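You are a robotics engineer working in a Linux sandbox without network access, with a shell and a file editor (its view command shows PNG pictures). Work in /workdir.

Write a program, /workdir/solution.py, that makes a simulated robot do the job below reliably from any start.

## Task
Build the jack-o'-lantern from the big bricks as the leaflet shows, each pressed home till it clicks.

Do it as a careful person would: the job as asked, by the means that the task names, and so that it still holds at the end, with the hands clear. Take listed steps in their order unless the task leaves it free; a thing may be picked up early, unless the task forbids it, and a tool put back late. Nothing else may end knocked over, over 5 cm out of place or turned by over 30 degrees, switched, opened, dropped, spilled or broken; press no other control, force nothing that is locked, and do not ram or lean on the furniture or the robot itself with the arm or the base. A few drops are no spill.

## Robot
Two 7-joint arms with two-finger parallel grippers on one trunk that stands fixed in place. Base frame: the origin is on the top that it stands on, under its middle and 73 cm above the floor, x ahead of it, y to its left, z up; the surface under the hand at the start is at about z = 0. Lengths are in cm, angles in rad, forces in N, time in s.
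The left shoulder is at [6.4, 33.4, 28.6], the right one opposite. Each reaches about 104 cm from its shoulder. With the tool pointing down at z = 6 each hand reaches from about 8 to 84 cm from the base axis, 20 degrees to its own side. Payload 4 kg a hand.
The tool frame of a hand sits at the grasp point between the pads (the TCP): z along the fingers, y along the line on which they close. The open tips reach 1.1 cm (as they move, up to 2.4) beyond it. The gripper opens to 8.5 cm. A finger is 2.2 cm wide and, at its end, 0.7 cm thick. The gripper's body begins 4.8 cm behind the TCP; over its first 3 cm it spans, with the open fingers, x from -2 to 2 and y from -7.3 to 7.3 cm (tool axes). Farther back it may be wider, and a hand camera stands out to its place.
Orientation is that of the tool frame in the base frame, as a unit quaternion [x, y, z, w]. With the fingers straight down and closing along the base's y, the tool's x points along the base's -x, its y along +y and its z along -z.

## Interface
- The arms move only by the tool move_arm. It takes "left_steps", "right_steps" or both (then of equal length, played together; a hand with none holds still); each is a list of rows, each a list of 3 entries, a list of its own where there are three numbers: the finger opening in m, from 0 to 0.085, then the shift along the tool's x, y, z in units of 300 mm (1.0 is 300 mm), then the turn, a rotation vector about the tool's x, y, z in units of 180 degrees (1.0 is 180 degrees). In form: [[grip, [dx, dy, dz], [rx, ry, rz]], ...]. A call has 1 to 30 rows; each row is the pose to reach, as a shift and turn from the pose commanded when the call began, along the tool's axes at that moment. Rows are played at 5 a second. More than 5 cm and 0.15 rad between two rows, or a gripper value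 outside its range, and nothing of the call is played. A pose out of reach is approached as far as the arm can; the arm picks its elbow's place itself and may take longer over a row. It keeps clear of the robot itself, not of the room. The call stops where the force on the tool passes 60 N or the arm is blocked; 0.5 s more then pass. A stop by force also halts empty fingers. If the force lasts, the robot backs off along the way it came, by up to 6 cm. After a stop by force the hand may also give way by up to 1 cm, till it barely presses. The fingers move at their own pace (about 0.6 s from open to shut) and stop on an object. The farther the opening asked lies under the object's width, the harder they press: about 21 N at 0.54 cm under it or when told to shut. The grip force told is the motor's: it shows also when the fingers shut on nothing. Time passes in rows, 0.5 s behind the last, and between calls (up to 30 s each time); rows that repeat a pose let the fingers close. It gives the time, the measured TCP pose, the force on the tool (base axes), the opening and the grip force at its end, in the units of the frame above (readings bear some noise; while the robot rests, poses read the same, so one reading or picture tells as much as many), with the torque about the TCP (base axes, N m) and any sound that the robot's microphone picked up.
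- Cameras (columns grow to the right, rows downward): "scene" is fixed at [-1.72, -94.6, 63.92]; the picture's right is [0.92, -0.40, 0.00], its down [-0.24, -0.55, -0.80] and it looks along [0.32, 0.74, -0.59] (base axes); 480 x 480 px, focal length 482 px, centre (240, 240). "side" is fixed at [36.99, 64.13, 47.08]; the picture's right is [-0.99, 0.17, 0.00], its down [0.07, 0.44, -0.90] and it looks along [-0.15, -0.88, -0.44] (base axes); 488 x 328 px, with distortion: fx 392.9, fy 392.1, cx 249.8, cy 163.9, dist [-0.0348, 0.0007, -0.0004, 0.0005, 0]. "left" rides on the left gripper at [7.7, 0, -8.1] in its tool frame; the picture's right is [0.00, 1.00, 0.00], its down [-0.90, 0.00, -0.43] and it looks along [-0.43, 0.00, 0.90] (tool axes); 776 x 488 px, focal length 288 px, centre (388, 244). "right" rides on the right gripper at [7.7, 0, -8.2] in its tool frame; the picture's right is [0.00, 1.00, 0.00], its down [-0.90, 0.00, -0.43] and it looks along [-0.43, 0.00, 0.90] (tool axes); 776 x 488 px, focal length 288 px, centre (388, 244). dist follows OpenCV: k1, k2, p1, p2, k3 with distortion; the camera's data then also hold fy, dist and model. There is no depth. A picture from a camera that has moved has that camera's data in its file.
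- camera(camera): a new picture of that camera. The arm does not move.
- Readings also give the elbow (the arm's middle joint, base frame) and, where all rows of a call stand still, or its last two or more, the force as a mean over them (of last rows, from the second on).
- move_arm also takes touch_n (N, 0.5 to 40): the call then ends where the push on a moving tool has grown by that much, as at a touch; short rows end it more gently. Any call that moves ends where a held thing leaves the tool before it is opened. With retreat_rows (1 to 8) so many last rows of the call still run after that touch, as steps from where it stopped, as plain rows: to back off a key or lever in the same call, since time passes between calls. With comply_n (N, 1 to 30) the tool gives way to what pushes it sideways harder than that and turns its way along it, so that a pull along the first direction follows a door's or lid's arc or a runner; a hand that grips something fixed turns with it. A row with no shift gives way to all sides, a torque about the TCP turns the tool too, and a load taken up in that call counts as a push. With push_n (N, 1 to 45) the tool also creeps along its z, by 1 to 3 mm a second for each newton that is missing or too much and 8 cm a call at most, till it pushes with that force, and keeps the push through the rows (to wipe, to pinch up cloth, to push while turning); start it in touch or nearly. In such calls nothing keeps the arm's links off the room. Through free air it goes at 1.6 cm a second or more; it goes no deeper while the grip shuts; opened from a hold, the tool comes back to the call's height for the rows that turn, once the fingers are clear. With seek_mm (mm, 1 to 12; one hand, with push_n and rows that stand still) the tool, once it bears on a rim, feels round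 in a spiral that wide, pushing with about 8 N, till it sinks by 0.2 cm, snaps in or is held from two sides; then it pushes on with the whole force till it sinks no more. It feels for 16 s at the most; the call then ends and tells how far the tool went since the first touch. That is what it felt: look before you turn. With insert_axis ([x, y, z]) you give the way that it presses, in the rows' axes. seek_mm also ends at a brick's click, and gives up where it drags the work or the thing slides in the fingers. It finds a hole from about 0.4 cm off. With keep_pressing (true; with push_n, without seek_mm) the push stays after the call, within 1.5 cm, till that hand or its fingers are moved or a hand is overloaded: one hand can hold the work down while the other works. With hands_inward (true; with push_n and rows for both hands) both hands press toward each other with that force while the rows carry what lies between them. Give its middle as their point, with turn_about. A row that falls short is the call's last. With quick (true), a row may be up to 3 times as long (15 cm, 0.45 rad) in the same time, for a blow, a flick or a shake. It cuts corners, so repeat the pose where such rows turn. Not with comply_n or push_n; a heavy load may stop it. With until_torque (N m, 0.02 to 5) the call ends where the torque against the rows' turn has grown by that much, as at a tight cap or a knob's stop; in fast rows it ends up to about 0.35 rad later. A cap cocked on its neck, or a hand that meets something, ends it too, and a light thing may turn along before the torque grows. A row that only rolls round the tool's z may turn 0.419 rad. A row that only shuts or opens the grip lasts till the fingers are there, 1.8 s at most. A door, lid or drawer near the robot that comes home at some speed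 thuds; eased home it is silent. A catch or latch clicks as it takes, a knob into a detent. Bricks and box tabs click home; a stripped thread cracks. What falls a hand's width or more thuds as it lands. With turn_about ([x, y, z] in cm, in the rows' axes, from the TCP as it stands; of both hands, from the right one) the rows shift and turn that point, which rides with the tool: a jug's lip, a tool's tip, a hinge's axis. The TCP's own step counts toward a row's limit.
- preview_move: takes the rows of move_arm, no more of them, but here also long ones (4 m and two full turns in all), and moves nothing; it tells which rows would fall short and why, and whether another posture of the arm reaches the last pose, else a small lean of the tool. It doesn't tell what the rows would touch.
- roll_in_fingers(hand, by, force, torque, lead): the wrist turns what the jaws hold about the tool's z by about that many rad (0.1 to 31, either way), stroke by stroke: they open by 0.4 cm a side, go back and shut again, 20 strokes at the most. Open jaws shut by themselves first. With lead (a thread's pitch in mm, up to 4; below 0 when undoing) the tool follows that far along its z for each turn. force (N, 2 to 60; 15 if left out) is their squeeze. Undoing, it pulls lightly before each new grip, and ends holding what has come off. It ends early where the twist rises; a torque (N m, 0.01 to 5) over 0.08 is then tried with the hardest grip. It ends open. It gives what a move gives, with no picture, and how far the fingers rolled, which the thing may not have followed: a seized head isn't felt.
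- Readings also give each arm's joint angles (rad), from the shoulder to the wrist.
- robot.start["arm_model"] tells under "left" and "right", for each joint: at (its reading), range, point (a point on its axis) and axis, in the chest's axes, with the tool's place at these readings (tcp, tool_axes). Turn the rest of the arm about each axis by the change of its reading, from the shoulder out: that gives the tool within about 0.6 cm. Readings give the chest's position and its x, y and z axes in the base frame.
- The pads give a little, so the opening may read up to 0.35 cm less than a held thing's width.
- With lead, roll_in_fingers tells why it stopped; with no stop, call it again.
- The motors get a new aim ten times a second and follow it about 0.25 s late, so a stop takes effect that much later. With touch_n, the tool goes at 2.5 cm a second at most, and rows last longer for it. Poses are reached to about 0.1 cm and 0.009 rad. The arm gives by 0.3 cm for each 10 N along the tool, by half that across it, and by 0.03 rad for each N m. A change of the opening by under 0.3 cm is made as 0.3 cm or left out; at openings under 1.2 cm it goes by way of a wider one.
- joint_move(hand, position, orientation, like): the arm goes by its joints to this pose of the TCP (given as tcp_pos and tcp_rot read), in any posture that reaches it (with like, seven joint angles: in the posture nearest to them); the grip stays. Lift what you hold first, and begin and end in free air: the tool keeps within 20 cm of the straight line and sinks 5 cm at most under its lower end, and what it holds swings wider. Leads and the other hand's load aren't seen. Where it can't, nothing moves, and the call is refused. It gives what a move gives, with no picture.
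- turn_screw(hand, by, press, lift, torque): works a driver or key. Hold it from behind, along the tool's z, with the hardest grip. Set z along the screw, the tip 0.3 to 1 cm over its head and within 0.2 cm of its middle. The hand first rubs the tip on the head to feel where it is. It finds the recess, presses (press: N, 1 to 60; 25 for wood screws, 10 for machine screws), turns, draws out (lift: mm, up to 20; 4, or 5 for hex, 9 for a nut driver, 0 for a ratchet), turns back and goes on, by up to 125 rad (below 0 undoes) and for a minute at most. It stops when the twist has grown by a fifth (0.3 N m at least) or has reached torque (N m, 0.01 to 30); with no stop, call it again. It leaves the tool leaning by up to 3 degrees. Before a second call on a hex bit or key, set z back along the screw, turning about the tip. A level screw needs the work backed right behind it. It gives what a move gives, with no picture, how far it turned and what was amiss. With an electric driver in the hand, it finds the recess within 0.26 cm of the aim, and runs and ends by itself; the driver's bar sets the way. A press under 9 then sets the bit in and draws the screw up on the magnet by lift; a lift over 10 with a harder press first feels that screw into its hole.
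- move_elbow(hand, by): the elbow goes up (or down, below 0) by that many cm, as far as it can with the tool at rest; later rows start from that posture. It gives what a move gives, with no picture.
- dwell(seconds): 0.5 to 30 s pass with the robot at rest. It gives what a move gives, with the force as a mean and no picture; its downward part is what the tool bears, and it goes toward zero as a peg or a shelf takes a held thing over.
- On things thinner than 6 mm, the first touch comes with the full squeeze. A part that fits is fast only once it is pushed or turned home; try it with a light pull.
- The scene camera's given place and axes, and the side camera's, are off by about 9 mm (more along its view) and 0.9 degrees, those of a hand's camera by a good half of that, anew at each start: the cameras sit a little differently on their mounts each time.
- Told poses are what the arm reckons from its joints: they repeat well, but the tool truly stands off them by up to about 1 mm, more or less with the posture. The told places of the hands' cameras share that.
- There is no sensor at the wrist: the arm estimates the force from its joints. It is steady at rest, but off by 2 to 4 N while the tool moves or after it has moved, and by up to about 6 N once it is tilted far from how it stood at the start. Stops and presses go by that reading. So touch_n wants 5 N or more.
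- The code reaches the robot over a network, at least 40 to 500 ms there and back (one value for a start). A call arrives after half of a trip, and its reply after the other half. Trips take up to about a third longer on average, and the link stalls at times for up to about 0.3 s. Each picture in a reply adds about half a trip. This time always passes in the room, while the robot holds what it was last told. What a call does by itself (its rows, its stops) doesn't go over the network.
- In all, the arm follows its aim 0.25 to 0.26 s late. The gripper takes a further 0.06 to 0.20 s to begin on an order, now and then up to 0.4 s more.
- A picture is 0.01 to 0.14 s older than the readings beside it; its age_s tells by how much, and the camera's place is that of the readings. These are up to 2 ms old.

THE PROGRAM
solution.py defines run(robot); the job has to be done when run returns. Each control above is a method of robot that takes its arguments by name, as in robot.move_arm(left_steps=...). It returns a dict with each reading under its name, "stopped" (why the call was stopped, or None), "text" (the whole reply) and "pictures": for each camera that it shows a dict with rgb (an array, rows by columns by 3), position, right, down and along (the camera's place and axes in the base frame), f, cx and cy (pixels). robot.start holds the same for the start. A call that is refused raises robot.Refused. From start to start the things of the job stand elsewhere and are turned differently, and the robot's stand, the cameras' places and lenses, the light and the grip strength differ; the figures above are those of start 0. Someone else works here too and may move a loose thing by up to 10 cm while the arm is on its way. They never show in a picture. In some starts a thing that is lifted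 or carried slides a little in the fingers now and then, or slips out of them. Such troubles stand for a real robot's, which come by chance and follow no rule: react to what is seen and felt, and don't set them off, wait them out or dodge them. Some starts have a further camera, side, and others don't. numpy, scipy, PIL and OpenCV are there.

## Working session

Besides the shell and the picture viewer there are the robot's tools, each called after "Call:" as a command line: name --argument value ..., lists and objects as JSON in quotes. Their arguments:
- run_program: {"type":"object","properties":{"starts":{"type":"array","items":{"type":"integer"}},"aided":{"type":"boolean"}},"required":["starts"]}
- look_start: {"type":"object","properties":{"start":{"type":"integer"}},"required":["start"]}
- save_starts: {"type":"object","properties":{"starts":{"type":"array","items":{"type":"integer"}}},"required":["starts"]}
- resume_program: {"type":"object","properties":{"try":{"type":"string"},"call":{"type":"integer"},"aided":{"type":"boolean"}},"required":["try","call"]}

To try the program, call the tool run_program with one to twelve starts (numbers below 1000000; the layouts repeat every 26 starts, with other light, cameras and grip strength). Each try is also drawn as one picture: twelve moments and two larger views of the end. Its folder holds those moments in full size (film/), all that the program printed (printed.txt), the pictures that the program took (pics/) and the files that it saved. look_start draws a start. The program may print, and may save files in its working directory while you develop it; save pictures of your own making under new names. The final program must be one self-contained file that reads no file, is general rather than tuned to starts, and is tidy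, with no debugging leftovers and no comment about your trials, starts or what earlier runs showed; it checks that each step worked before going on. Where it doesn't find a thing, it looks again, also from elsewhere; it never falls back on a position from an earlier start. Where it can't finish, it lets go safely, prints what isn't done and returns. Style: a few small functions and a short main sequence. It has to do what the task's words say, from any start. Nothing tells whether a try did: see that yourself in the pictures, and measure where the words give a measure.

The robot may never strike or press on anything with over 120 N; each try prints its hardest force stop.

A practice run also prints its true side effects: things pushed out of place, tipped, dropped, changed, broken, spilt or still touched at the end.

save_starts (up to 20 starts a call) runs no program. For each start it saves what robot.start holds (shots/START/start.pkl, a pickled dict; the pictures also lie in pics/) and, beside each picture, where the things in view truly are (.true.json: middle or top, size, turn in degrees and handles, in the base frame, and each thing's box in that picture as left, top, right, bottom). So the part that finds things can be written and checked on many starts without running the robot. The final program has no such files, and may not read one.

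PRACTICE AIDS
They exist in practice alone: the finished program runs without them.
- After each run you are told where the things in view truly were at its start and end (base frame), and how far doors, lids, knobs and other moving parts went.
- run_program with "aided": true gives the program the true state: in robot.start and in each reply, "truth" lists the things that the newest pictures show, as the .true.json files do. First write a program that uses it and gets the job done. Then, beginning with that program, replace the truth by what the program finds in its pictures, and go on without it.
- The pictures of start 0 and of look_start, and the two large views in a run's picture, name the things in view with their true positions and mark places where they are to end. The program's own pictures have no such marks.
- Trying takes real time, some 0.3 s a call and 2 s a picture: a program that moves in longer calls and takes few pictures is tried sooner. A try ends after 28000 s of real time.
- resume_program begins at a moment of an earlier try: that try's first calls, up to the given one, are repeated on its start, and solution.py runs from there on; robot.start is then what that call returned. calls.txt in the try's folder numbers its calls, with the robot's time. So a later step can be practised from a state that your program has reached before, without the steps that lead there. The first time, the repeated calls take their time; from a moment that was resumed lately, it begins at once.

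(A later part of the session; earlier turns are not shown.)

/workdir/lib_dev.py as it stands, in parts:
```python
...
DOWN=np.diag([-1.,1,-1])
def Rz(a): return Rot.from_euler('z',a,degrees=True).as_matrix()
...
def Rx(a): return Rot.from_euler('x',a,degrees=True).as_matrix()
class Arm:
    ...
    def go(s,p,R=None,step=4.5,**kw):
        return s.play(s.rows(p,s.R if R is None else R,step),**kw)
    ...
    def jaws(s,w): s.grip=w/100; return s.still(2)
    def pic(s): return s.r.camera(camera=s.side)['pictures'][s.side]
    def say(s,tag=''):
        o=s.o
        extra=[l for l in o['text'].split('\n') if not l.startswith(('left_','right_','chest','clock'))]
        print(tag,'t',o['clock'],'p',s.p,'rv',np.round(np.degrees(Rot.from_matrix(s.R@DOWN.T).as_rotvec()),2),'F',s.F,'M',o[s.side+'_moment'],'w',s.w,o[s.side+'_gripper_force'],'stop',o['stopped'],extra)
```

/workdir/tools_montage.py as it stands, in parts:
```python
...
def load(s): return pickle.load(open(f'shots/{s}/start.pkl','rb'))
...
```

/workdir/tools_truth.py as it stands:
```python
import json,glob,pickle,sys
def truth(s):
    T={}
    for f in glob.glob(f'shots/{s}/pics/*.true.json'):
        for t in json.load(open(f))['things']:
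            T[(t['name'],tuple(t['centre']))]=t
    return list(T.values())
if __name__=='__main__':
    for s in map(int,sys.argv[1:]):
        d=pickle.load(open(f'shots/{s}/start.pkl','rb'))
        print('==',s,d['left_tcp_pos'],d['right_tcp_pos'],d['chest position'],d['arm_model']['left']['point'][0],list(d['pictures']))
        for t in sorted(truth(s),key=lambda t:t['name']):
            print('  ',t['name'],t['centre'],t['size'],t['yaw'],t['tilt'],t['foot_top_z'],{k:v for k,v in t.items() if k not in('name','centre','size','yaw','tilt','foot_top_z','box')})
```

```bash
cd /workdir
cat > col.py <<'E'
import pickle,json,numpy as np,cv2,collections
from PIL import Image
from tools_truth import *
S=collections.defaultdict(list)
def proj(p,X):
    d=np.array(X)-p['position']; z=d@p['along']; return np.array([p['cx']+p['f']*(d@p['right'])/z,p['cy']+p['f']*(d@p['down'])/z])
for s in range(32):
    d=pickle.load(open(f'shots/{s}/start.pkl','rb')); T=truth(s)
    for c in('left','right'):
        p=d['pictures'][c]; im=cv2.GaussianBlur(p['rgb'].astype(np.float32),(0,0),1.2)
        top=im[:280].reshape(-1,3); 
        for t in T:
            u,v=proj(p,t['centre'])
            if 10<u<766 and 10<v<280:
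                S[t['name'].split()[0]].append(np.median(im[int(v)-4:int(v)+5,int(u)-4:int(u)+5].reshape(-1,3),0))
        yc=np.mean([t['centre'][1] for t in T])
        for k in range(200):
            X=[np.random.uniform(20,44),yc+np.random.uniform(-35,35),0.9]
            if min(np.hypot(X[0]-t['centre'][0],X[1]-t['centre'][1])-t['size'][0]/2 for t in T)<5: continue
            u,v=proj(p,X)
            if 10<u<766 and 10<v<280: S['mat'].append(im[int(v),int(u)])
        for k in range(100):
            X=[np.random.uniform(20,60),yc-np.random.uniform(52,62),0]
            u,v=proj(p,X)
            if 10<u<766 and 10<v<280: S['wood'].append(im[int(v),int(u)])
for k,v in S.items():
    v=np.array(v)+4; q=[1,5,50,95,99]
    print(k,len(v),'R',np.percentile(v[:,0],q).round(),'G',np.percentile(v[:,1],q).round(),'rg',np.percentile(np.log(v[:,0]/v[:,1]),q).round(2),'gb',np.percentile(np.log(v[:,1]/v[:,2]),q).round(2))
E
python3 col.py; python3 - <<'E'
from PIL import Image
a=Image.open('/workdir/runs/005_start0/pics/028_left.png').crop((300,200,460,390)).resize((800,950),Image.BICUBIC)
b=Image.open('/workdir/runs/005_start0/pics/022_left.png').crop((440,60,776,400)).resize((940,950),Image.BICUBIC).point(lambda v:min(255,v*1.6))
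W=Image.new('RGB',(1740,950));W.paste(a,(0,0));W.paste(b,(800,0));W.save('/workdir/tmp/a.png')
E
```

```text
green 23 R [ 6.  7.  9. 26. 31.] G [46. 56. 71. 77. 78.] rg [-2.35 -2.32 -2.01 -1.03 -0.93] gb [0.79 0.87 1.2  1.43 1.46]
black 99 R [ 8. 12. 17. 35. 91.] G [ 7.  9. 13. 31. 84.] rg [0.07 0.1  0.26 0.4  0.45] gb [0.15 0.29 0.58 0.83 0.93]
orange 267 R [ 90. 110. 145. 180. 214.] G [ 39.  50.  66.  87. 113.] rg [0.46 0.69 0.78 0.84 0.88] gb [0.43 1.21 2.16 2.59 2.72]
yellow 56 R [ 89. 108. 127. 153. 163.] G [ 60.  72.  85. 103. 109.] rg [0.34 0.35 0.4  0.44 0.48] gb [1.53 1.96 2.55 2.86 2.93]
mat 2038 R [ 60.  90. 125. 147. 159.] G [ 55.  81. 116. 136. 146.] rg [-0.02  0.03  0.07  0.14  0.45] gb [0.13 0.15 0.19 0.29 1.2 ]
wood 1916 R [104. 135. 165. 189. 199.] G [ 83. 112. 131. 152. 159.] rg [0.07 0.17 0.22 0.28 0.34] gb [0.18 0.33 0.42 0.52 0.59]
```

View /workdir/tmp/a.png

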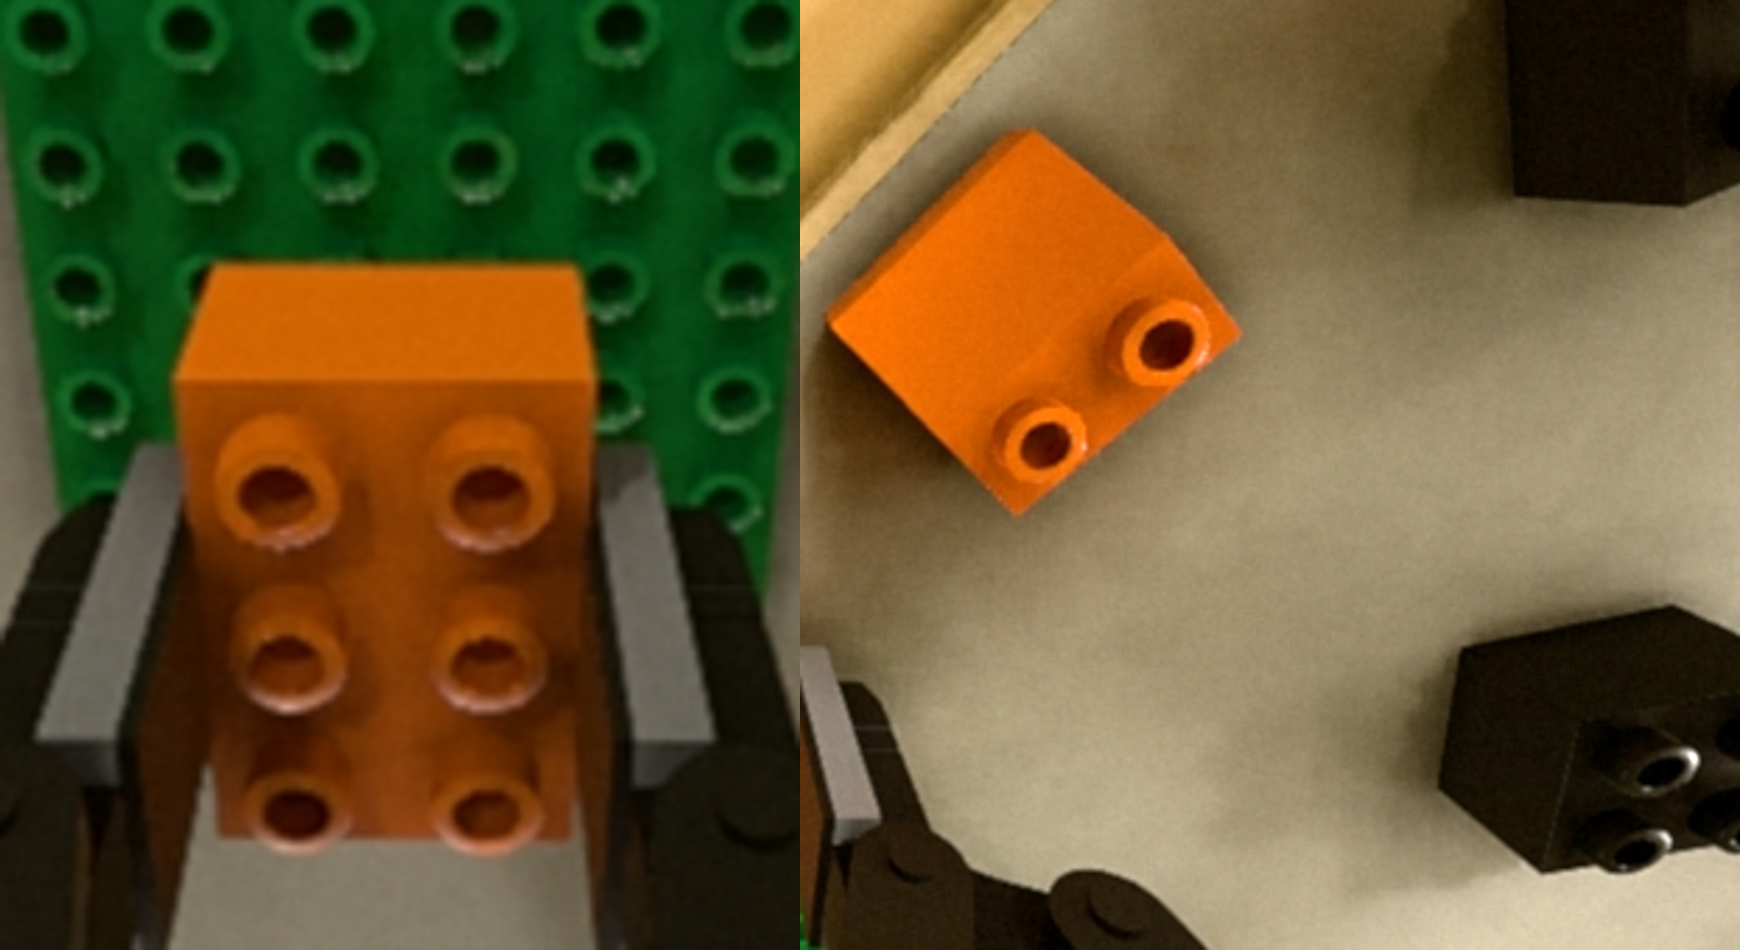

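```bash
cd /workdir; python3 - <<'E'
import pickle,numpy as np,cv2
from PIL import Image
from scipy.spatial.transform import Rotation as Rot
ims=[]
for s,c in((0,'left'),(3,'right'),(7,'left'),(12,'right')):
    d=pickle.load(open(f'shots/{s}/start.pkl','rb')); p=d['pictures'][c]
    R=Rot.from_quat(d[c+'_tcp_rot']).as_matrix(); t=np.array(d[c+'_tcp_pos'])
    print(R.T@(p['position']-t),(R.T@np.array([p['right'],p['down'],p['along']]).T).round(4).T)
    im=(255*(p['rgb']/255.)**0.6).astype(np.uint8)
    im=cv2.resize(im[270:430,180:600],None,fx=2.2,fy=2.2,interpolation=cv2.INTER_CUBIC)
    for sy in(-1,1):
      for x in(-1.1,1.1):
        for y in(4.26,4.96):
            for z in(1.1,-2.65):
                X=R@[x,sy*y,z]+t-p['position']; u=p['cx']+p['f']*X@p['right']/(X@p['along']); v=p['cy']+p['f']*X@p['down']/(X@p['along'])
                cv2.circle(im,(int((u-180)*2.2),int((v-270)*2.2)),2,(255,0,0),-1)
    ims.append(im)
Image.fromarray(np.vstack([np.hstack(ims[:2]),np.hstack(ims[2:])])).save('tmp/a.png')
E
```

```text
[ 7.63       -0.03627994 -8.13994372] [[-1.500e-03  1.000e+00 -2.000e-04]
 [-9.025e-01 -1.500e-03 -4.308e-01]
 [-4.308e-01 -5.000e-04  9.025e-01]]
[ 7.6   0.03 -8.2 ] [[ 8.000e-04  1.000e+00  3.000e-04]
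 [-9.027e-01  9.000e-04 -4.303e-01]
 [-4.303e-01  0.000e+00  9.027e-01]]
[ 7.6501047 -0.0446999 -8.16     ] [[-9.000e-04  1.000e+00  5.000e-04]
 [-9.025e-01 -6.000e-04 -4.306e-01]
 [-4.306e-01 -1.000e-03  9.025e-01]]
[ 7.62362474  0.03       -8.19526362] [[-7.000e-04  1.000e+00 -8.000e-04]
 [-9.032e-01 -1.100e-03 -4.294e-01]
 [-4.294e-01  5.000e-04  9.032e-01]]
```

View /workdir/tmp/a.png

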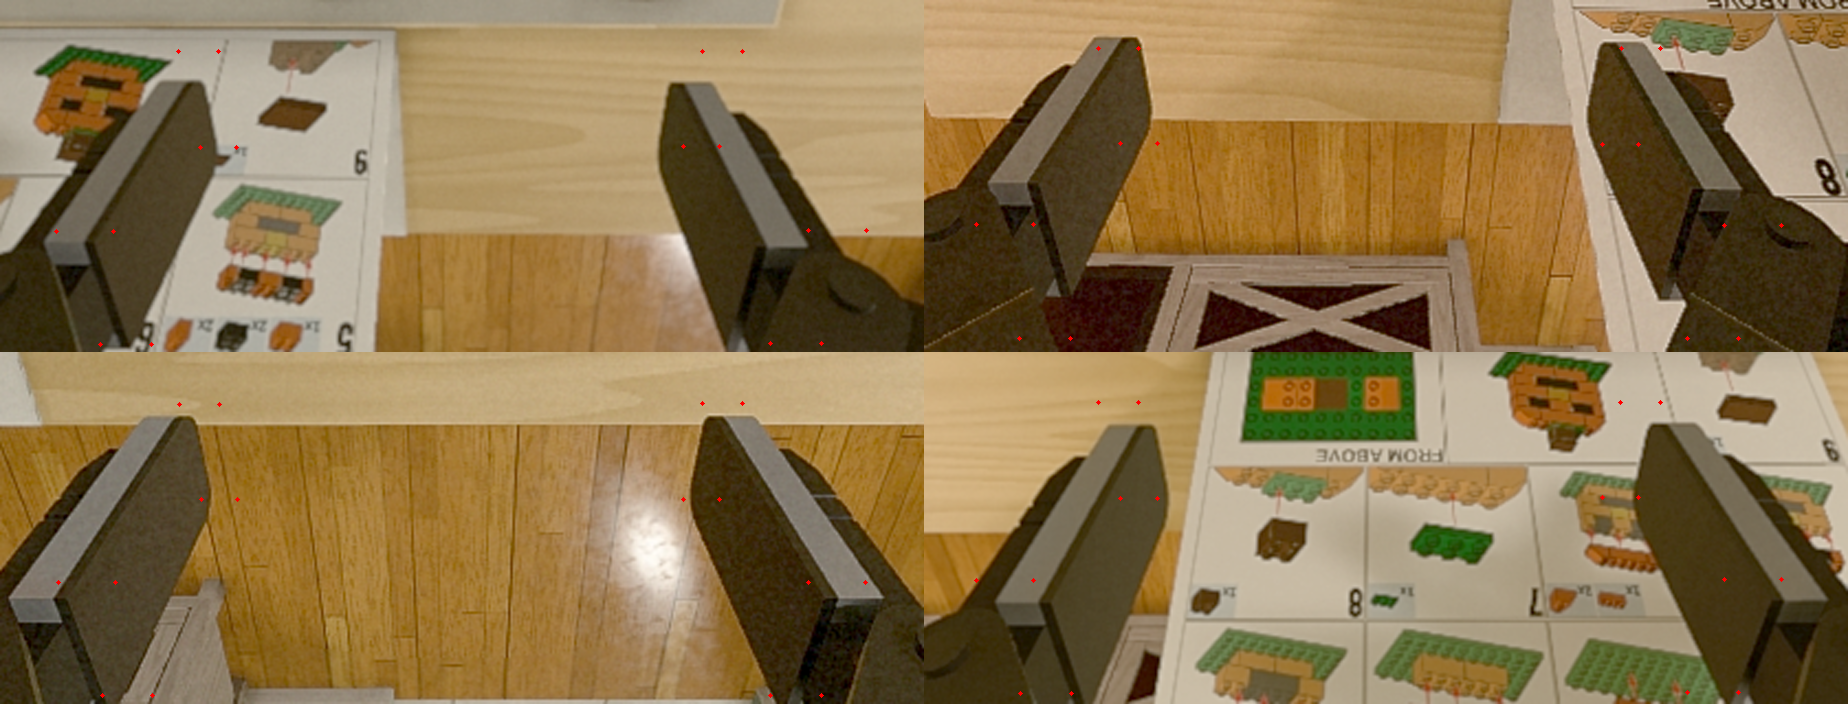

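```bash
mkdir -p /workdir/src; cd /workdir; cat > src/a_shapes.py <<'E'
"""Builds the leaflet's jack-o'-lantern from the big bricks, guided by the two hand cameras.

Lengths are in cm, angles in degrees, poses are 4x4 matrices in the base frame.
"""
import itertools
from collections import namedtuple

import cv2
import numpy as np
from scipy.optimize import least_squares
from scipy.spatial import ConvexHull
from scipy.spatial.transform import Rotation

PITCH, BRICK, PLATE = 1.6, 1.92, 0.64
STUD_HEIGHT, STUD_RADIUS, HOLE_RADIUS = 0.45, 0.47, 0.28
MAT_TOP = 0.9


# ---------------------------------------------------------------- poses

def pose(xyz=(0, 0, 0), turn=(0, 0, 0)):
    """The pose with this position and this rotation vector."""
    T = np.eye(4)
    T[:3, :3] = Rotation.from_rotvec(np.array(turn, float), degrees=True).as_matrix()
    T[:3, 3] = xyz
    return T


def turn_of(T):
    return Rotation.from_matrix(T[:3, :3]).as_rotvec(degrees=True)


def twist_of(T):
    return np.concatenate([T[:3, 3], turn_of(T)])


def moved(T, points):
    return points @ T[:3, :3].T + T[:3, 3]


def heading(vector):
    return np.degrees(np.arctan2(vector[1], vector[0]))


def lean_of(T):
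    """How far the pose's z axis is off the vertical."""
    return np.degrees(np.arccos(np.clip(T[2, 2], -1, 1)))


def wrapped(angle):
    return (angle + 180) % 360 - 180


inv, norm = np.linalg.inv, np.linalg.norm


# ---------------------------------------------------------------- parts

class Shape:
    """A convex prism along y with studs; its origin is the middle of its underside."""

    def __init__(self, name, colour, cols, rows, height, top="studs"):
        self.name, self.colour, self.height, self.top = name, colour, height, top
        self.half = a, b = cols * PITCH / 2 - 0.01, rows * PITCH / 2 - 0.01
        crest = [(a, 0.35), (0, height)] if top == "slope" else [(a, height)]
        profile = [(-a, 0), (a, 0), *crest, (-a, height)]
        near, far = (np.array([(x, y, z) for x, z in profile]) for y in (-b, b))
        self.planes = np.unique(ConvexHull([*near, *far]).equations.round(6), axis=0)
        stud_cols = {"studs": cols, "slope": 1, "smooth": 0}[top]
        self.studs = [np.array([(i - (cols - 1) / 2) * PITCH, (j - (rows - 1) / 2) * PITCH, height + STUD_HEIGHT])
                      for i in range(stud_cols) for j in range(rows)]
        around = np.array([(np.cos(t), np.sin(t), 0) for t in np.arange(8) * np.pi / 4])
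        self.outline = np.vstack([near, far, *(stud + STUD_RADIUS * around for stud in self.studs)])
        self.middle = np.array([0, 0, height / 2])
        self.turns = 1 if top == "slope" else 4 if cols == rows else 2

        # Edge samples: point, direction, and whether it lies on the rim of a stud's hole.
        samples = []
        for p, q in [*zip(near, far), *zip(near, np.roll(near, 1, 0)), *zip(far, np.roll(far, 1, 0))]:
            count = max(1, round(norm(q - p) / 0.3))
            samples += [(*(p + (q - p) * (k + 0.5) / count), *(q - p) / norm(q - p), 0) for k in range(count)]
        samples += [(*(stud + HOLE_RADIUS * r), -r[1], r[0], 0, 1) for stud in self.studs for r in around]
        self.edges = np.array(samples)


Body = namedtuple("Body", "shape pose")

BASE = Shape("base plate", "green", 10, 6, PLATE)
ORANGE_1, ORANGE_2, ORANGE_3, ORANGE_4 = (Shape(f"orange 2x{n}", "orange", n, 2, BRICK) for n in (1, 2, 3, 4))
BLACK_2, BLACK_4 = (Shape(f"black 2x{n}", "black", n, 2, BRICK) for n in (2, 4))
YELLOW = Shape("yellow 2x2", "yellow", 2, 2, BRICK)
SLOPE = Shape("orange slope", "orange", 2, 2, BRICK, "slope")
LEAF = Shape("green 2x3 plate", "green", 3, 2, PLATE)
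STALK = Shape("brown 2x2", "brown", 2, 2, BRICK)
TILE = Shape("brown tile", "brown", 2, 2, PLATE, "smooth")

# The leaflet, step by step: each part with its middle, in studs from the middle of the base plate.
COURSES = [
    [(ORANGE_3, -1.5), (ORANGE_3, 1.5)],
    [(BLACK_4, 0), (ORANGE_2, -3), (ORANGE_2, 3)],
    [(YELLOW, 0), (ORANGE_3, -2.5), (ORANGE_3, 2.5)],
    [(ORANGE_2, 0), (BLACK_2, -2), (BLACK_2, 2), (ORANGE_1, -3.5), (ORANGE_1, 3.5)],
    [(ORANGE_4, 0), (SLOPE, -3), (SLOPE, 3)],
    [(LEAF, -0.5)],
    [(STALK, 0)],
    [(TILE, 0)],
]
LEVELS = PLATE + np.cumsum([0] + [course[0][0].height for course in COURSES])
SEATS = [Body(shape, pose((at * PITCH, 0, level), (0, 0, 180 * (shape is SLOPE and at < 0))))
         for course, level in zip(COURSES, LEVELS) for shape, at in course]
KINDS = list(dict.fromkeys(seat.shape for seat in SEATS))


def placed(bodies, T):
    return [Body(shape, T @ at) for shape, at in bodies]


def middle_of(body):
    return moved(body.pose, body.shape.middle)


def edge_points(bodies):
    return np.vstack([np.empty((0, 3))] + [moved(at, shape.edges[:, :3]) for shape, at in bodies])


def hidden(points, eye, solids):
    """Which points are hidden from the eye by any of the solids, each given as (planes, pose)."""
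    out = np.zeros(len(points), bool)
    for planes, T in solids:
        back = inv(T)
        local = moved(back, points)
        height = local @ planes[:, :3].T + planes[:, 3] + 0.015
        rate = (moved(back, eye) - local) @ planes[:, :3].T + 1e-12
        cross = -height / rate
        enter = np.where(rate < 0, cross, 0).max(1).clip(0)
        leave = np.where(rate > 0, cross, 1).min(1)
        out |= enter < leave
    return out
E
cat > src/b_vision.py <<'E'


# ---------------------------------------------------------------- pictures

class View:
    """A picture with the pose of its camera and the solids that block parts of it."""

    def __init__(self, picture, mount, blockers=()):
        self.told = np.eye(4)
        self.told[:3] = np.column_stack([picture[key] for key in ("right", "down", "along", "position")])
        self.told[:3, :3] = Rotation.from_matrix(self.told[:3, :3]).as_matrix()
        self.pose = self.told @ mount
        self.eye = self.pose[:3, 3]
        self.f, self.centre = picture["f"], np.array([picture["cx"], picture["cy"]]) - 0.5
        self.rgb = cv2.GaussianBlur(picture["rgb"].astype(np.float32), (0, 0), 0.7)
        self.blockers = list(blockers)

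    def project(self, points):
        local = (points - self.eye) @ self.pose[:3, :3]
        return self.centre + self.f * local[..., :2] / local[..., 2:].clip(0.1)

    def on_level(self, pixels, z):
        """Where the rays through these pixels meet the height z."""
        flat = (np.asarray(pixels, float) - self.centre) / self.f
        rays = flat @ self.pose[:3, :2].T + self.pose[:3, 2]
        return self.eye + rays * (z - self.eye[2]) / np.minimum(rays[..., 2:], -0.05)

    def sample(self, pixels):
        return cv2.remap(self.rgb, pixels.astype(np.float32), None, cv2.INTER_LINEAR, borderMode=cv2.BORDER_REPLICATE)

    def shows(self, points, margin=4, solids=()):
        pixels = self.project(points)
        inside = ((pixels > margin) & (pixels < np.array(self.rgb.shape[1::-1]) - margin)).all(1)
        return inside & ~hidden(points, self.eye, [*self.blockers, *solids])

    def edges_near(self, points, directions, is_rim, reach):
        """Looks across each model edge: how far the picture's edge is (px), its contrast, and px per cm of shift."""
        pixels = self.project(points)
        along = self.project(points + 0.01 * directions) - pixels
        across = np.column_stack([along[:, 1], -along[:, 0]]) / norm(along, axis=1, keepdims=True).clip(1e-9)
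        steps = np.arange(-reach - 1.5, reach + 1.6, 0.5)
        profile = np.sqrt(self.sample(pixels[:, None] + steps[:, None] * across[:, None]) + 4)
        change = profile[:, 2:] - profile[:, :-2]
        contrast = norm(change, axis=2)
        contrast[is_rim[:, None] & (change.sum(2) > 0)] = 0
        left, mid, right = contrast[:, :-2], contrast[:, 1:-1], contrast[:, 2:]
        peaks = np.where((mid >= left) & (mid > right), mid, 0) * np.exp(-0.5 * (steps[2:-2] / reach) ** 2)
        best = np.arange(len(points)), peaks.argmax(1)
        bend = np.minimum(left[best] + right[best] - 2 * mid[best], -1e-6)
        offset = steps[2:-2][best[1]] + 0.25 * np.clip((left[best] - right[best]) / bend, -1, 1)
        gain = np.column_stack([((self.project(points + 0.01 * axis) - pixels) * across).sum(1) for axis in np.eye(3)])
        return offset, np.where(peaks[best] > 0, mid[best], 0), gain * 100


Fit = namedtuple("Fit", "pose found missing")


def fit(bodies, guess, views, leeway, reaches=(6, 3, 1.5)):
    """Moves a rigid group of bodies until its edges lie on the pictures' edges.

    leeway says how far each of the six coordinates, in the group's axes, may be off the guess.
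    found and missing count the visible edge samples with and without a match.
    """
    points = edge_points(bodies)
    directions = np.vstack([shape.edges[:, 3:6] @ at[:3, :3].T for shape, at in bodies])
    is_rim = np.concatenate([shape.edges[:, 6] > 0 for shape, _ in bodies])
    stiffness, T = np.diag(1 / np.square(np.array(leeway, float))), guess
    for reach in reaches:
        solids = [(shape.planes, at) for shape, at in placed(bodies, T)]
        shown = [view.shows(moved(T, points), solids=solids) for view in views]
        for _ in range(3):
            normal, pull = stiffness.copy(), -stiffness @ twist_of(inv(guess) @ T)
            found = missing = 0
            for view, use in zip(views, shown):
                if not use.any():
                    continue
                offset, contrast, gain = view.edges_near(moved(T, points[use]), directions[use] @ T[:3, :3].T,
                                                         is_rim[use], reach)
                gain = gain @ T[:3, :3]
                rows = np.hstack([gain, np.radians(np.cross(points[use], gain))])
                weight = contrast ** 2 / (contrast ** 2 + 0.5 ** 2) / (1 + (2 * offset / reach) ** 2) / reach ** 2
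                normal += rows.T @ (rows * weight[:, None])
                pull += rows.T @ (offset * weight)
                matched = (np.abs(offset) < 1) & (contrast > 0.35)
                found, missing = found + matched.sum(), missing + (~matched).sum()
            step = np.linalg.solve(normal, pull)
            T = T @ pose(step[:3], step[3:])
    return Fit(T, found, missing)
E
cat > dv.py <<'E'
import json,glob,pickle,os,sys
from PIL import Image
for f in sorted(glob.glob('/workdir/src/[a-d]_*.py')): exec(compile(open(f).read(),f,'exec'))
def loadpic(f):
    p=json.load(open(f[:-4]+'.json')); p['rgb']=np.array(Image.open(f).convert('RGB')); return p
def draw(view,bodies,im=None,sc=3,col=(0,255,255),solids=None):
    if im is None: im=cv2.resize((255*(view.rgb/255)**0.75).astype(np.uint8),None,fx=sc,fy=sc,interpolation=cv2.INTER_CUBIC)
    P=edge_points(bodies)
    if len(P):
        m=view.shows(P,solids=[(s.planes,T) for s,T in bodies])
        for u,v in (view.project(P[m])+0.5)*sc-0.5: cv2.circle(im,(int(u*16),int(v*16)),16*(1 if sc>1.5 else 0),col,-1,cv2.LINE_AA,4)
    return im
def crop(im,view,X,r,sc=3):
    u,v=((view.project(np.array(X,float))+0.5)*sc).astype(int); r=int(r*sc)
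    return cv2.copyMakeBorder(im,r,r,r,r,0)[max(v,0):v+2*r,max(u,0):u+2*r]
E
cat > t1.py <<'E'
from dv import *
import time
d='runs/005_start0/pics/'
out=[]
for n in ('028','032','039'):
    v=View(loadpic(d+n+'_left.png'),pose((0.45,0.3,0)))
    t=time.time()
    B=[Body(BASE,np.eye(4))]
    r=fit(B,pose((31,-23.6,0.9),(0,0,-89)),[v],(1,1,1,3,3,3),(12,6,3,1.5))
    print(twist_of(r.pose).round(2),r.found,r.missing,time.time()-t)
    im=draw(v,placed(B,r.pose))
    out.append(im[:1100,690:1560])
Image.fromarray(np.hstack(out[:2])).save('tmp/a.png')
E
python3 t1.py
```

```text
[ 31.08 -23.68   0.65  -1.92   0.52 -88.52] 254 396 0.025592565536499023
[ 31.09 -23.63   0.73  -2.08   0.17 -88.52] 184 466 0.025487184524536133
[ 31.32 -23.87   0.47   2.54   3.8  -89.48] 189 463 0.025258302688598633
```

View /workdir/tmp/a.png

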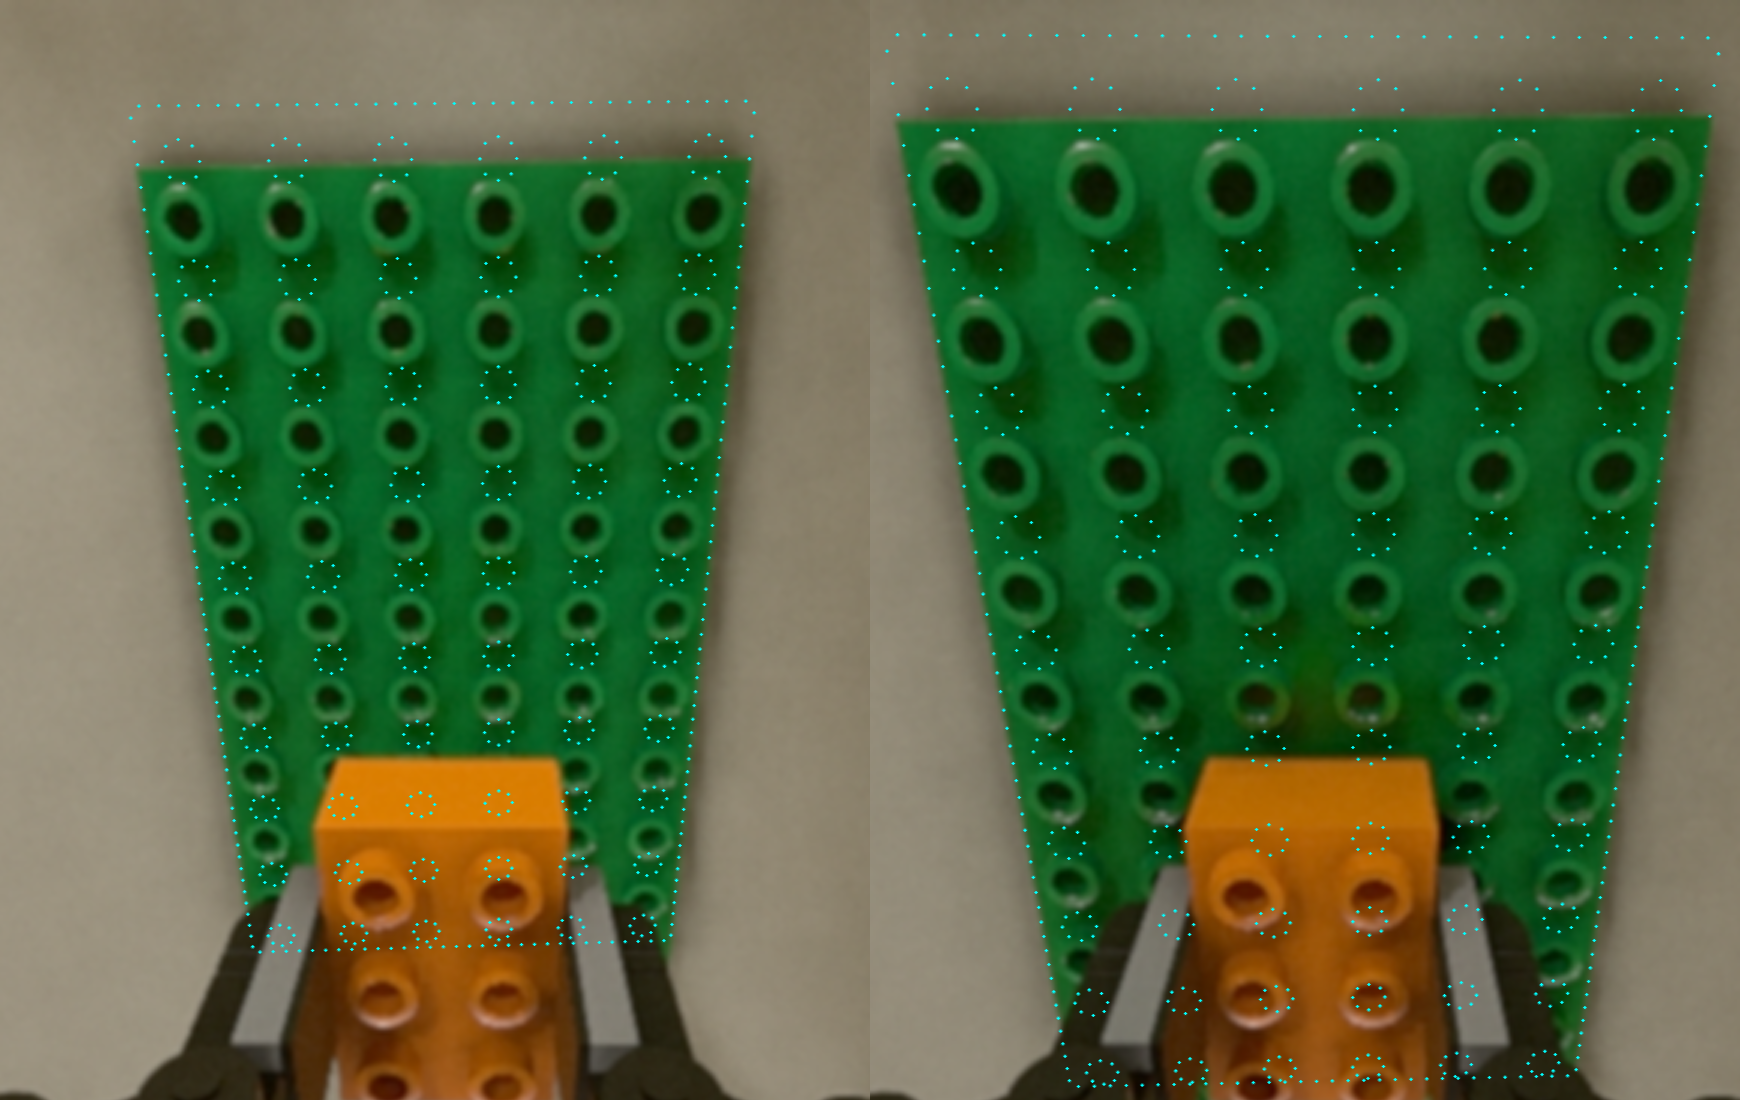

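```bash
cd /workdir; python3 - <<'E'
s=open('src/b_vision.py').read()
s=s.replace("shown = [view.shows(moved(T, points), solids=solids) for view in views]","shown = [view.shows(moved(T, points), solids=solids) & ~(is_rim & (reach > 3)) for view in views]")
open('src/b_vision.py','w').write(s)
E
cat > t1.py <<'E'
from dv import *
import time
d='runs/005_start0/pics/'
out=[]
for n in ('028','032','039'):
    v=View(loadpic(d+n+'_left.png'),pose((0.45,-0.45,0)))
    t=time.time()
    B=[Body(BASE,np.eye(4))]+([Body(ORANGE_3,pose((2.4,0,0.64)))] if n=='039' else [])
    r=fit(B,pose((31,-23.6,0.9),(0,0,-89)),[v],(1,1,1,3,3,3),(12,6,3,1.5))
    print(twist_of(r.pose).round(2),r.found,r.missing,time.time()-t)
    im=draw(v,placed(B,r.pose))
    out.append(im[:1100,690:1560])
Image.fromarray(np.hstack(out[1:])).save('tmp/a.png')
E
python3 t1.py
```

```text
[ 31.06 -23.8    0.42  -0.57  -1.42 -88.51] 477 173 0.016957998275756836
[ 31.05 -23.74   0.45  -0.25  -0.98 -88.51] 431 219 0.01383519172668457
[ 31.35 -24.08   0.43  -0.56  -1.2  -88.39] 620 98 0.01724553108215332
```

View /workdir/tmp/a.png

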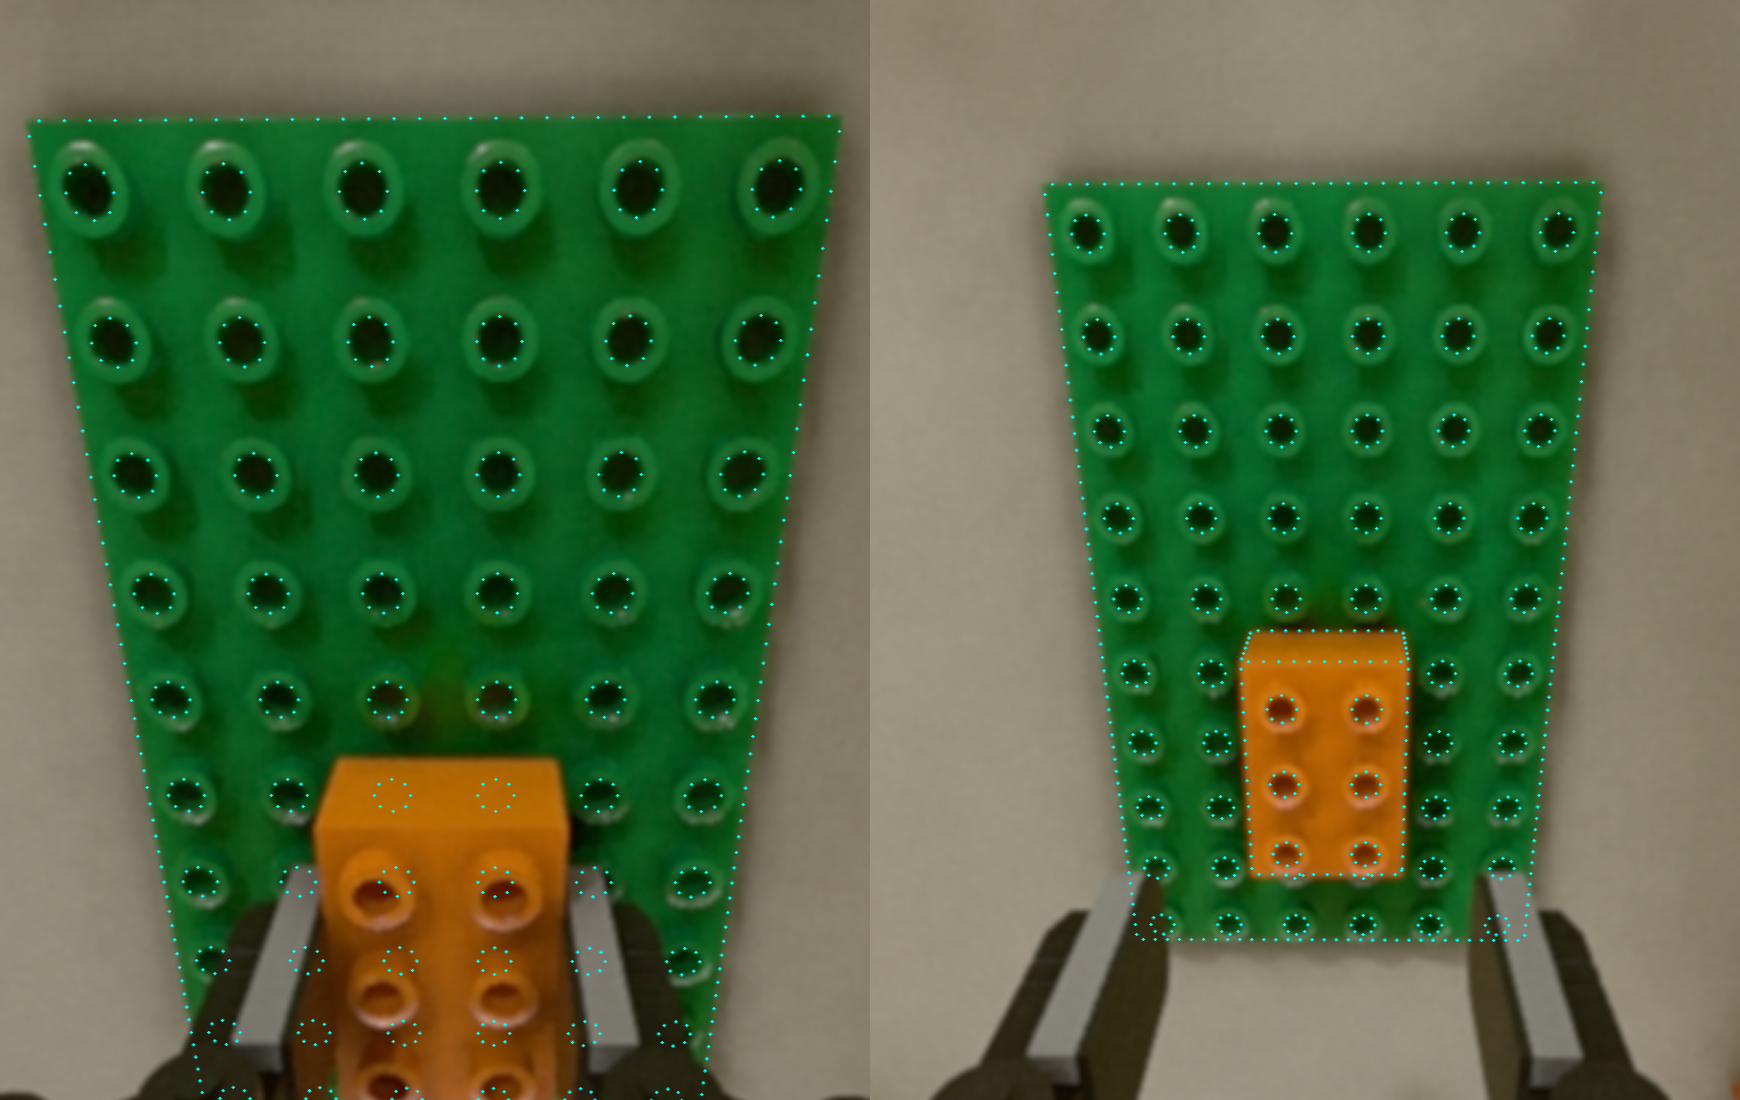

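```bash
cd /workdir; cat > exp.py <<'E'
def run(robot):
    L=Arm(robot,'left'); R=Arm(robot,'right')
    # right hand presents itself, left camera looks level at it
    R.go([38,-25,25],Rz(0)@DOWN); R.jaws(4.6)
    L.go([38,25,30],Rz(-90)@DOWN)
    Q=Rx(-64.5)@Rz(-90)@DOWN
    L.go([38,-2,36],Q); L.say(); L.pic()
    R.go([38,-25,25],Rz(-90)@DOWN); R.say(); L.pic()
    R.go([38,-55,25],Rz(-90)@DOWN)
    L.go([36,25,30],Rz(-90)@DOWN)
    L.go([22,10,12],Rx(-45)@Rz(-90)@DOWN); L.say(); L.pic()
    L.go([36,14,20],Rz(-90)@DOWN)
    L.go([38,12,16],Rx(-50)@Rz(-90)@DOWN); L.say(); L.pic()
    L.go([36,14,22],Rz(0)@DOWN)
    L.go([32,32,20],Rz(30)@DOWN);L.pic()
    L.go([42,32,20],Rz(30)@DOWN);L.pic()
E
cat lib_dev.py exp.py > solution.py
```

```text
(no output)
```

Call:
run_program --starts '[0]'

```text
start 0: the program ran to its end; ended at 36 s after 19 calls; force stops 0; side effects: none; picture: runs/007_start0/film.png
truly, at the start (base frame, cm): green base plate middle [31.0, -23.6, 1.4], turned -89.0 degrees; orange two-by-three brick middle [41.5, -49.2, 2.1], turned -165.0 degrees; orange two-by-three brick middle [20.0, -48.6, 2.1], turned 137.0 degrees; orange two-by-two brick middle [19.7, -54.7, 2.1], turned 11.0 degrees; black two-by-four brick middle [45.1, -3.3, 2.1], turned -41.0 degrees; orange two-by-two brick middle [44.9, -37.0, 2.1], turned -45.0 degrees; orange two-by-three brick middle [21.1, -16.5, 2.1], turned 133.0 degrees; yellow two-by-two brick middle [46.7, -30.7, 2.1], turned -16.0 degrees; orange two-by-three brick middle [27.0, -50.7, 2.1], turned 167.0 degrees; orange one-by-two brick middle [30.3, 5.8, 2.1], turned 6.0 degrees; black two-by-two brick middle [32.9, -6.4, 2.1], turned 58.0 degrees; orange two-by-two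 brick middle [47.6, -51.3, 2.1], turned 120.0 degrees; black two-by-two brick middle [23.6, -1.3, 2.1], turned 69.0 degrees; orange one-by-two brick middle [18.2, -1.6, 2.1], turned 46.0 degrees; orange two-by-two sloped brick middle [20.7, -8.8, 2.1], turned 180.0 degrees; orange two-by-four brick middle [46.3, 13.2, 2.1], turned 81.0 degrees
truly, at the end (base frame, cm): green base plate middle [31.0, -23.6, 1.4], turned -89.0 degrees; orange two-by-three brick middle [41.5, -49.2, 2.1], turned -165.0 degrees; orange two-by-three brick middle [20.0, -48.6, 2.1], turned 137.0 degrees; orange two-by-two brick middle [19.7, -54.7, 2.1], turned 11.0 degrees; black two-by-four brick middle [45.1, -3.3, 2.1], turned -41.0 degrees; orange two-by-two brick middle [44.9, -37.0, 2.1], turned -45.0 degrees; orange two-by-three brick middle [21.1, -16.5, 2.1], turned 133.0 degrees; yellow two-by-two brick middle [46.7, -30.7, 2.1], turned -16.0 degrees; orange two-by-three brick middle [27.0, -50.7, 2.1], turned 167.0 degrees; orange one-by-two brick middle [30.3, 5.8, 2.1], turned 6.0 degrees; black two-by-two brick middle [32.9, -6.4, 2.1], turned 58.0 degrees; orange two-by-two brick middle [47.6, -51.3, 2.1], turned 120.0 degrees; black two-by-two brick middle [23.6, -1.3, 2.1], turned 69.0 degrees; orange one-by-two brick middle [18.2, -1.6, 2.1], turned 46.0 degrees; orange two-by-two sloped brick middle [20.7, -8.8, 2.1], turned 180.0 degrees; orange two-by-four brick middle [46.3, 13.2, 2.1], turned 81.0 degrees
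 t 10.7 p [37.91 -2.07 35.81] rv [-49.72 -49.98 -79.89] F [ 2.1 -1.4 -2.1] M [-0.21, 0.16, 0.09] w 8.52 0.0 stop None ["left joints allow a turn about the tool's z of: [0.175, -6.283]"]
 t 13.7 p [ 38.01 -25.    25.  ] rv [ -0.12  -0.36 -60.1 ] F [ 0.3 -0.7 -0.2] M [0.15, 0.03, 0.06] w 4.59 0.2 stop None ['right hand out of reach, approached as far as the arm can: row 9 (row 9: the arm would meet the other arm; short by 0.0 cm and 0.122 rad)', "right joints allow a turn about the tool's z of: [0.0, -6.283]"]
 t 22.2 p [25.48 13.56 16.3 ] rv [-26.66 -26.92 -87.07] F [0.8 0.5 0. ] M [-0.04, 0.15, -0.13] w 8.52 0.0 stop None ['left hand out of reach, approached as far as the arm can: row 6 (row 6: joint 4 at its end (1 is at the shoulder); short by 2.7 cm and 0.07 rad)', "left joints allow a turn about the tool's z of: [0.349, -6.283]"]
 t 26.8 p [38.09 12.16 16.17] rv [-38.19 -38.58 -83.43] F [ 2.3 -2.5 -0.5] M [0.11, 0.2, -0.11] w 8.52 0.1 stop None ["left joints allow a turn about the tool's z of: [0.0, -6.283]", 'the left upper arm leant on something, up to 21 N']
```

```bash
cd /workdir; cat > t2.py <<'E'
from dv import *
d=sorted(glob.glob('runs/*'))[-1]
fs=sorted(glob.glob(d+'/pics/*_left.png'))[1:]
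out=[]
for k,f in enumerate(fs[:4]):
    v=View(loadpic(f),pose((0.45,-0.45,0.3)))
    im=(255*(v.rgb/255)**0.7).astype(np.uint8)
    def line(a,b,c=(0,255,255)):
        p=v.project(np.array([a,b],float)).astype(int); cv2.line(im,tuple(p[0]),tuple(p[1]),c,1)
    if k<2:
        for x in range(-10,11,5): line((38+x,-25,23),(38+x,-25,45))
        for z in range(0,21,5): line((28,-25,25+z),(48,-25,25+z))
    if k==2:
        for x in range(-10,11,5): line((x,0,0),(x,0,20))
        for z in range(0,21,5): line((-10,0,z),(10,0,z))
    if k==3:
        for x in range(50,66,5): line((x,-1.7,0),(x,-1.7,30))
        for z in range(0,31,5): line((50,-1.7,z),(65,-1.7,z))
    out.append(im[::-1,::-1])
Image.fromarray(np.vstack([np.hstack(out[:2]),np.hstack(out[2:])])).save('tmp/a.png')
E
python3 t2.py
```

```text
(no output)
```

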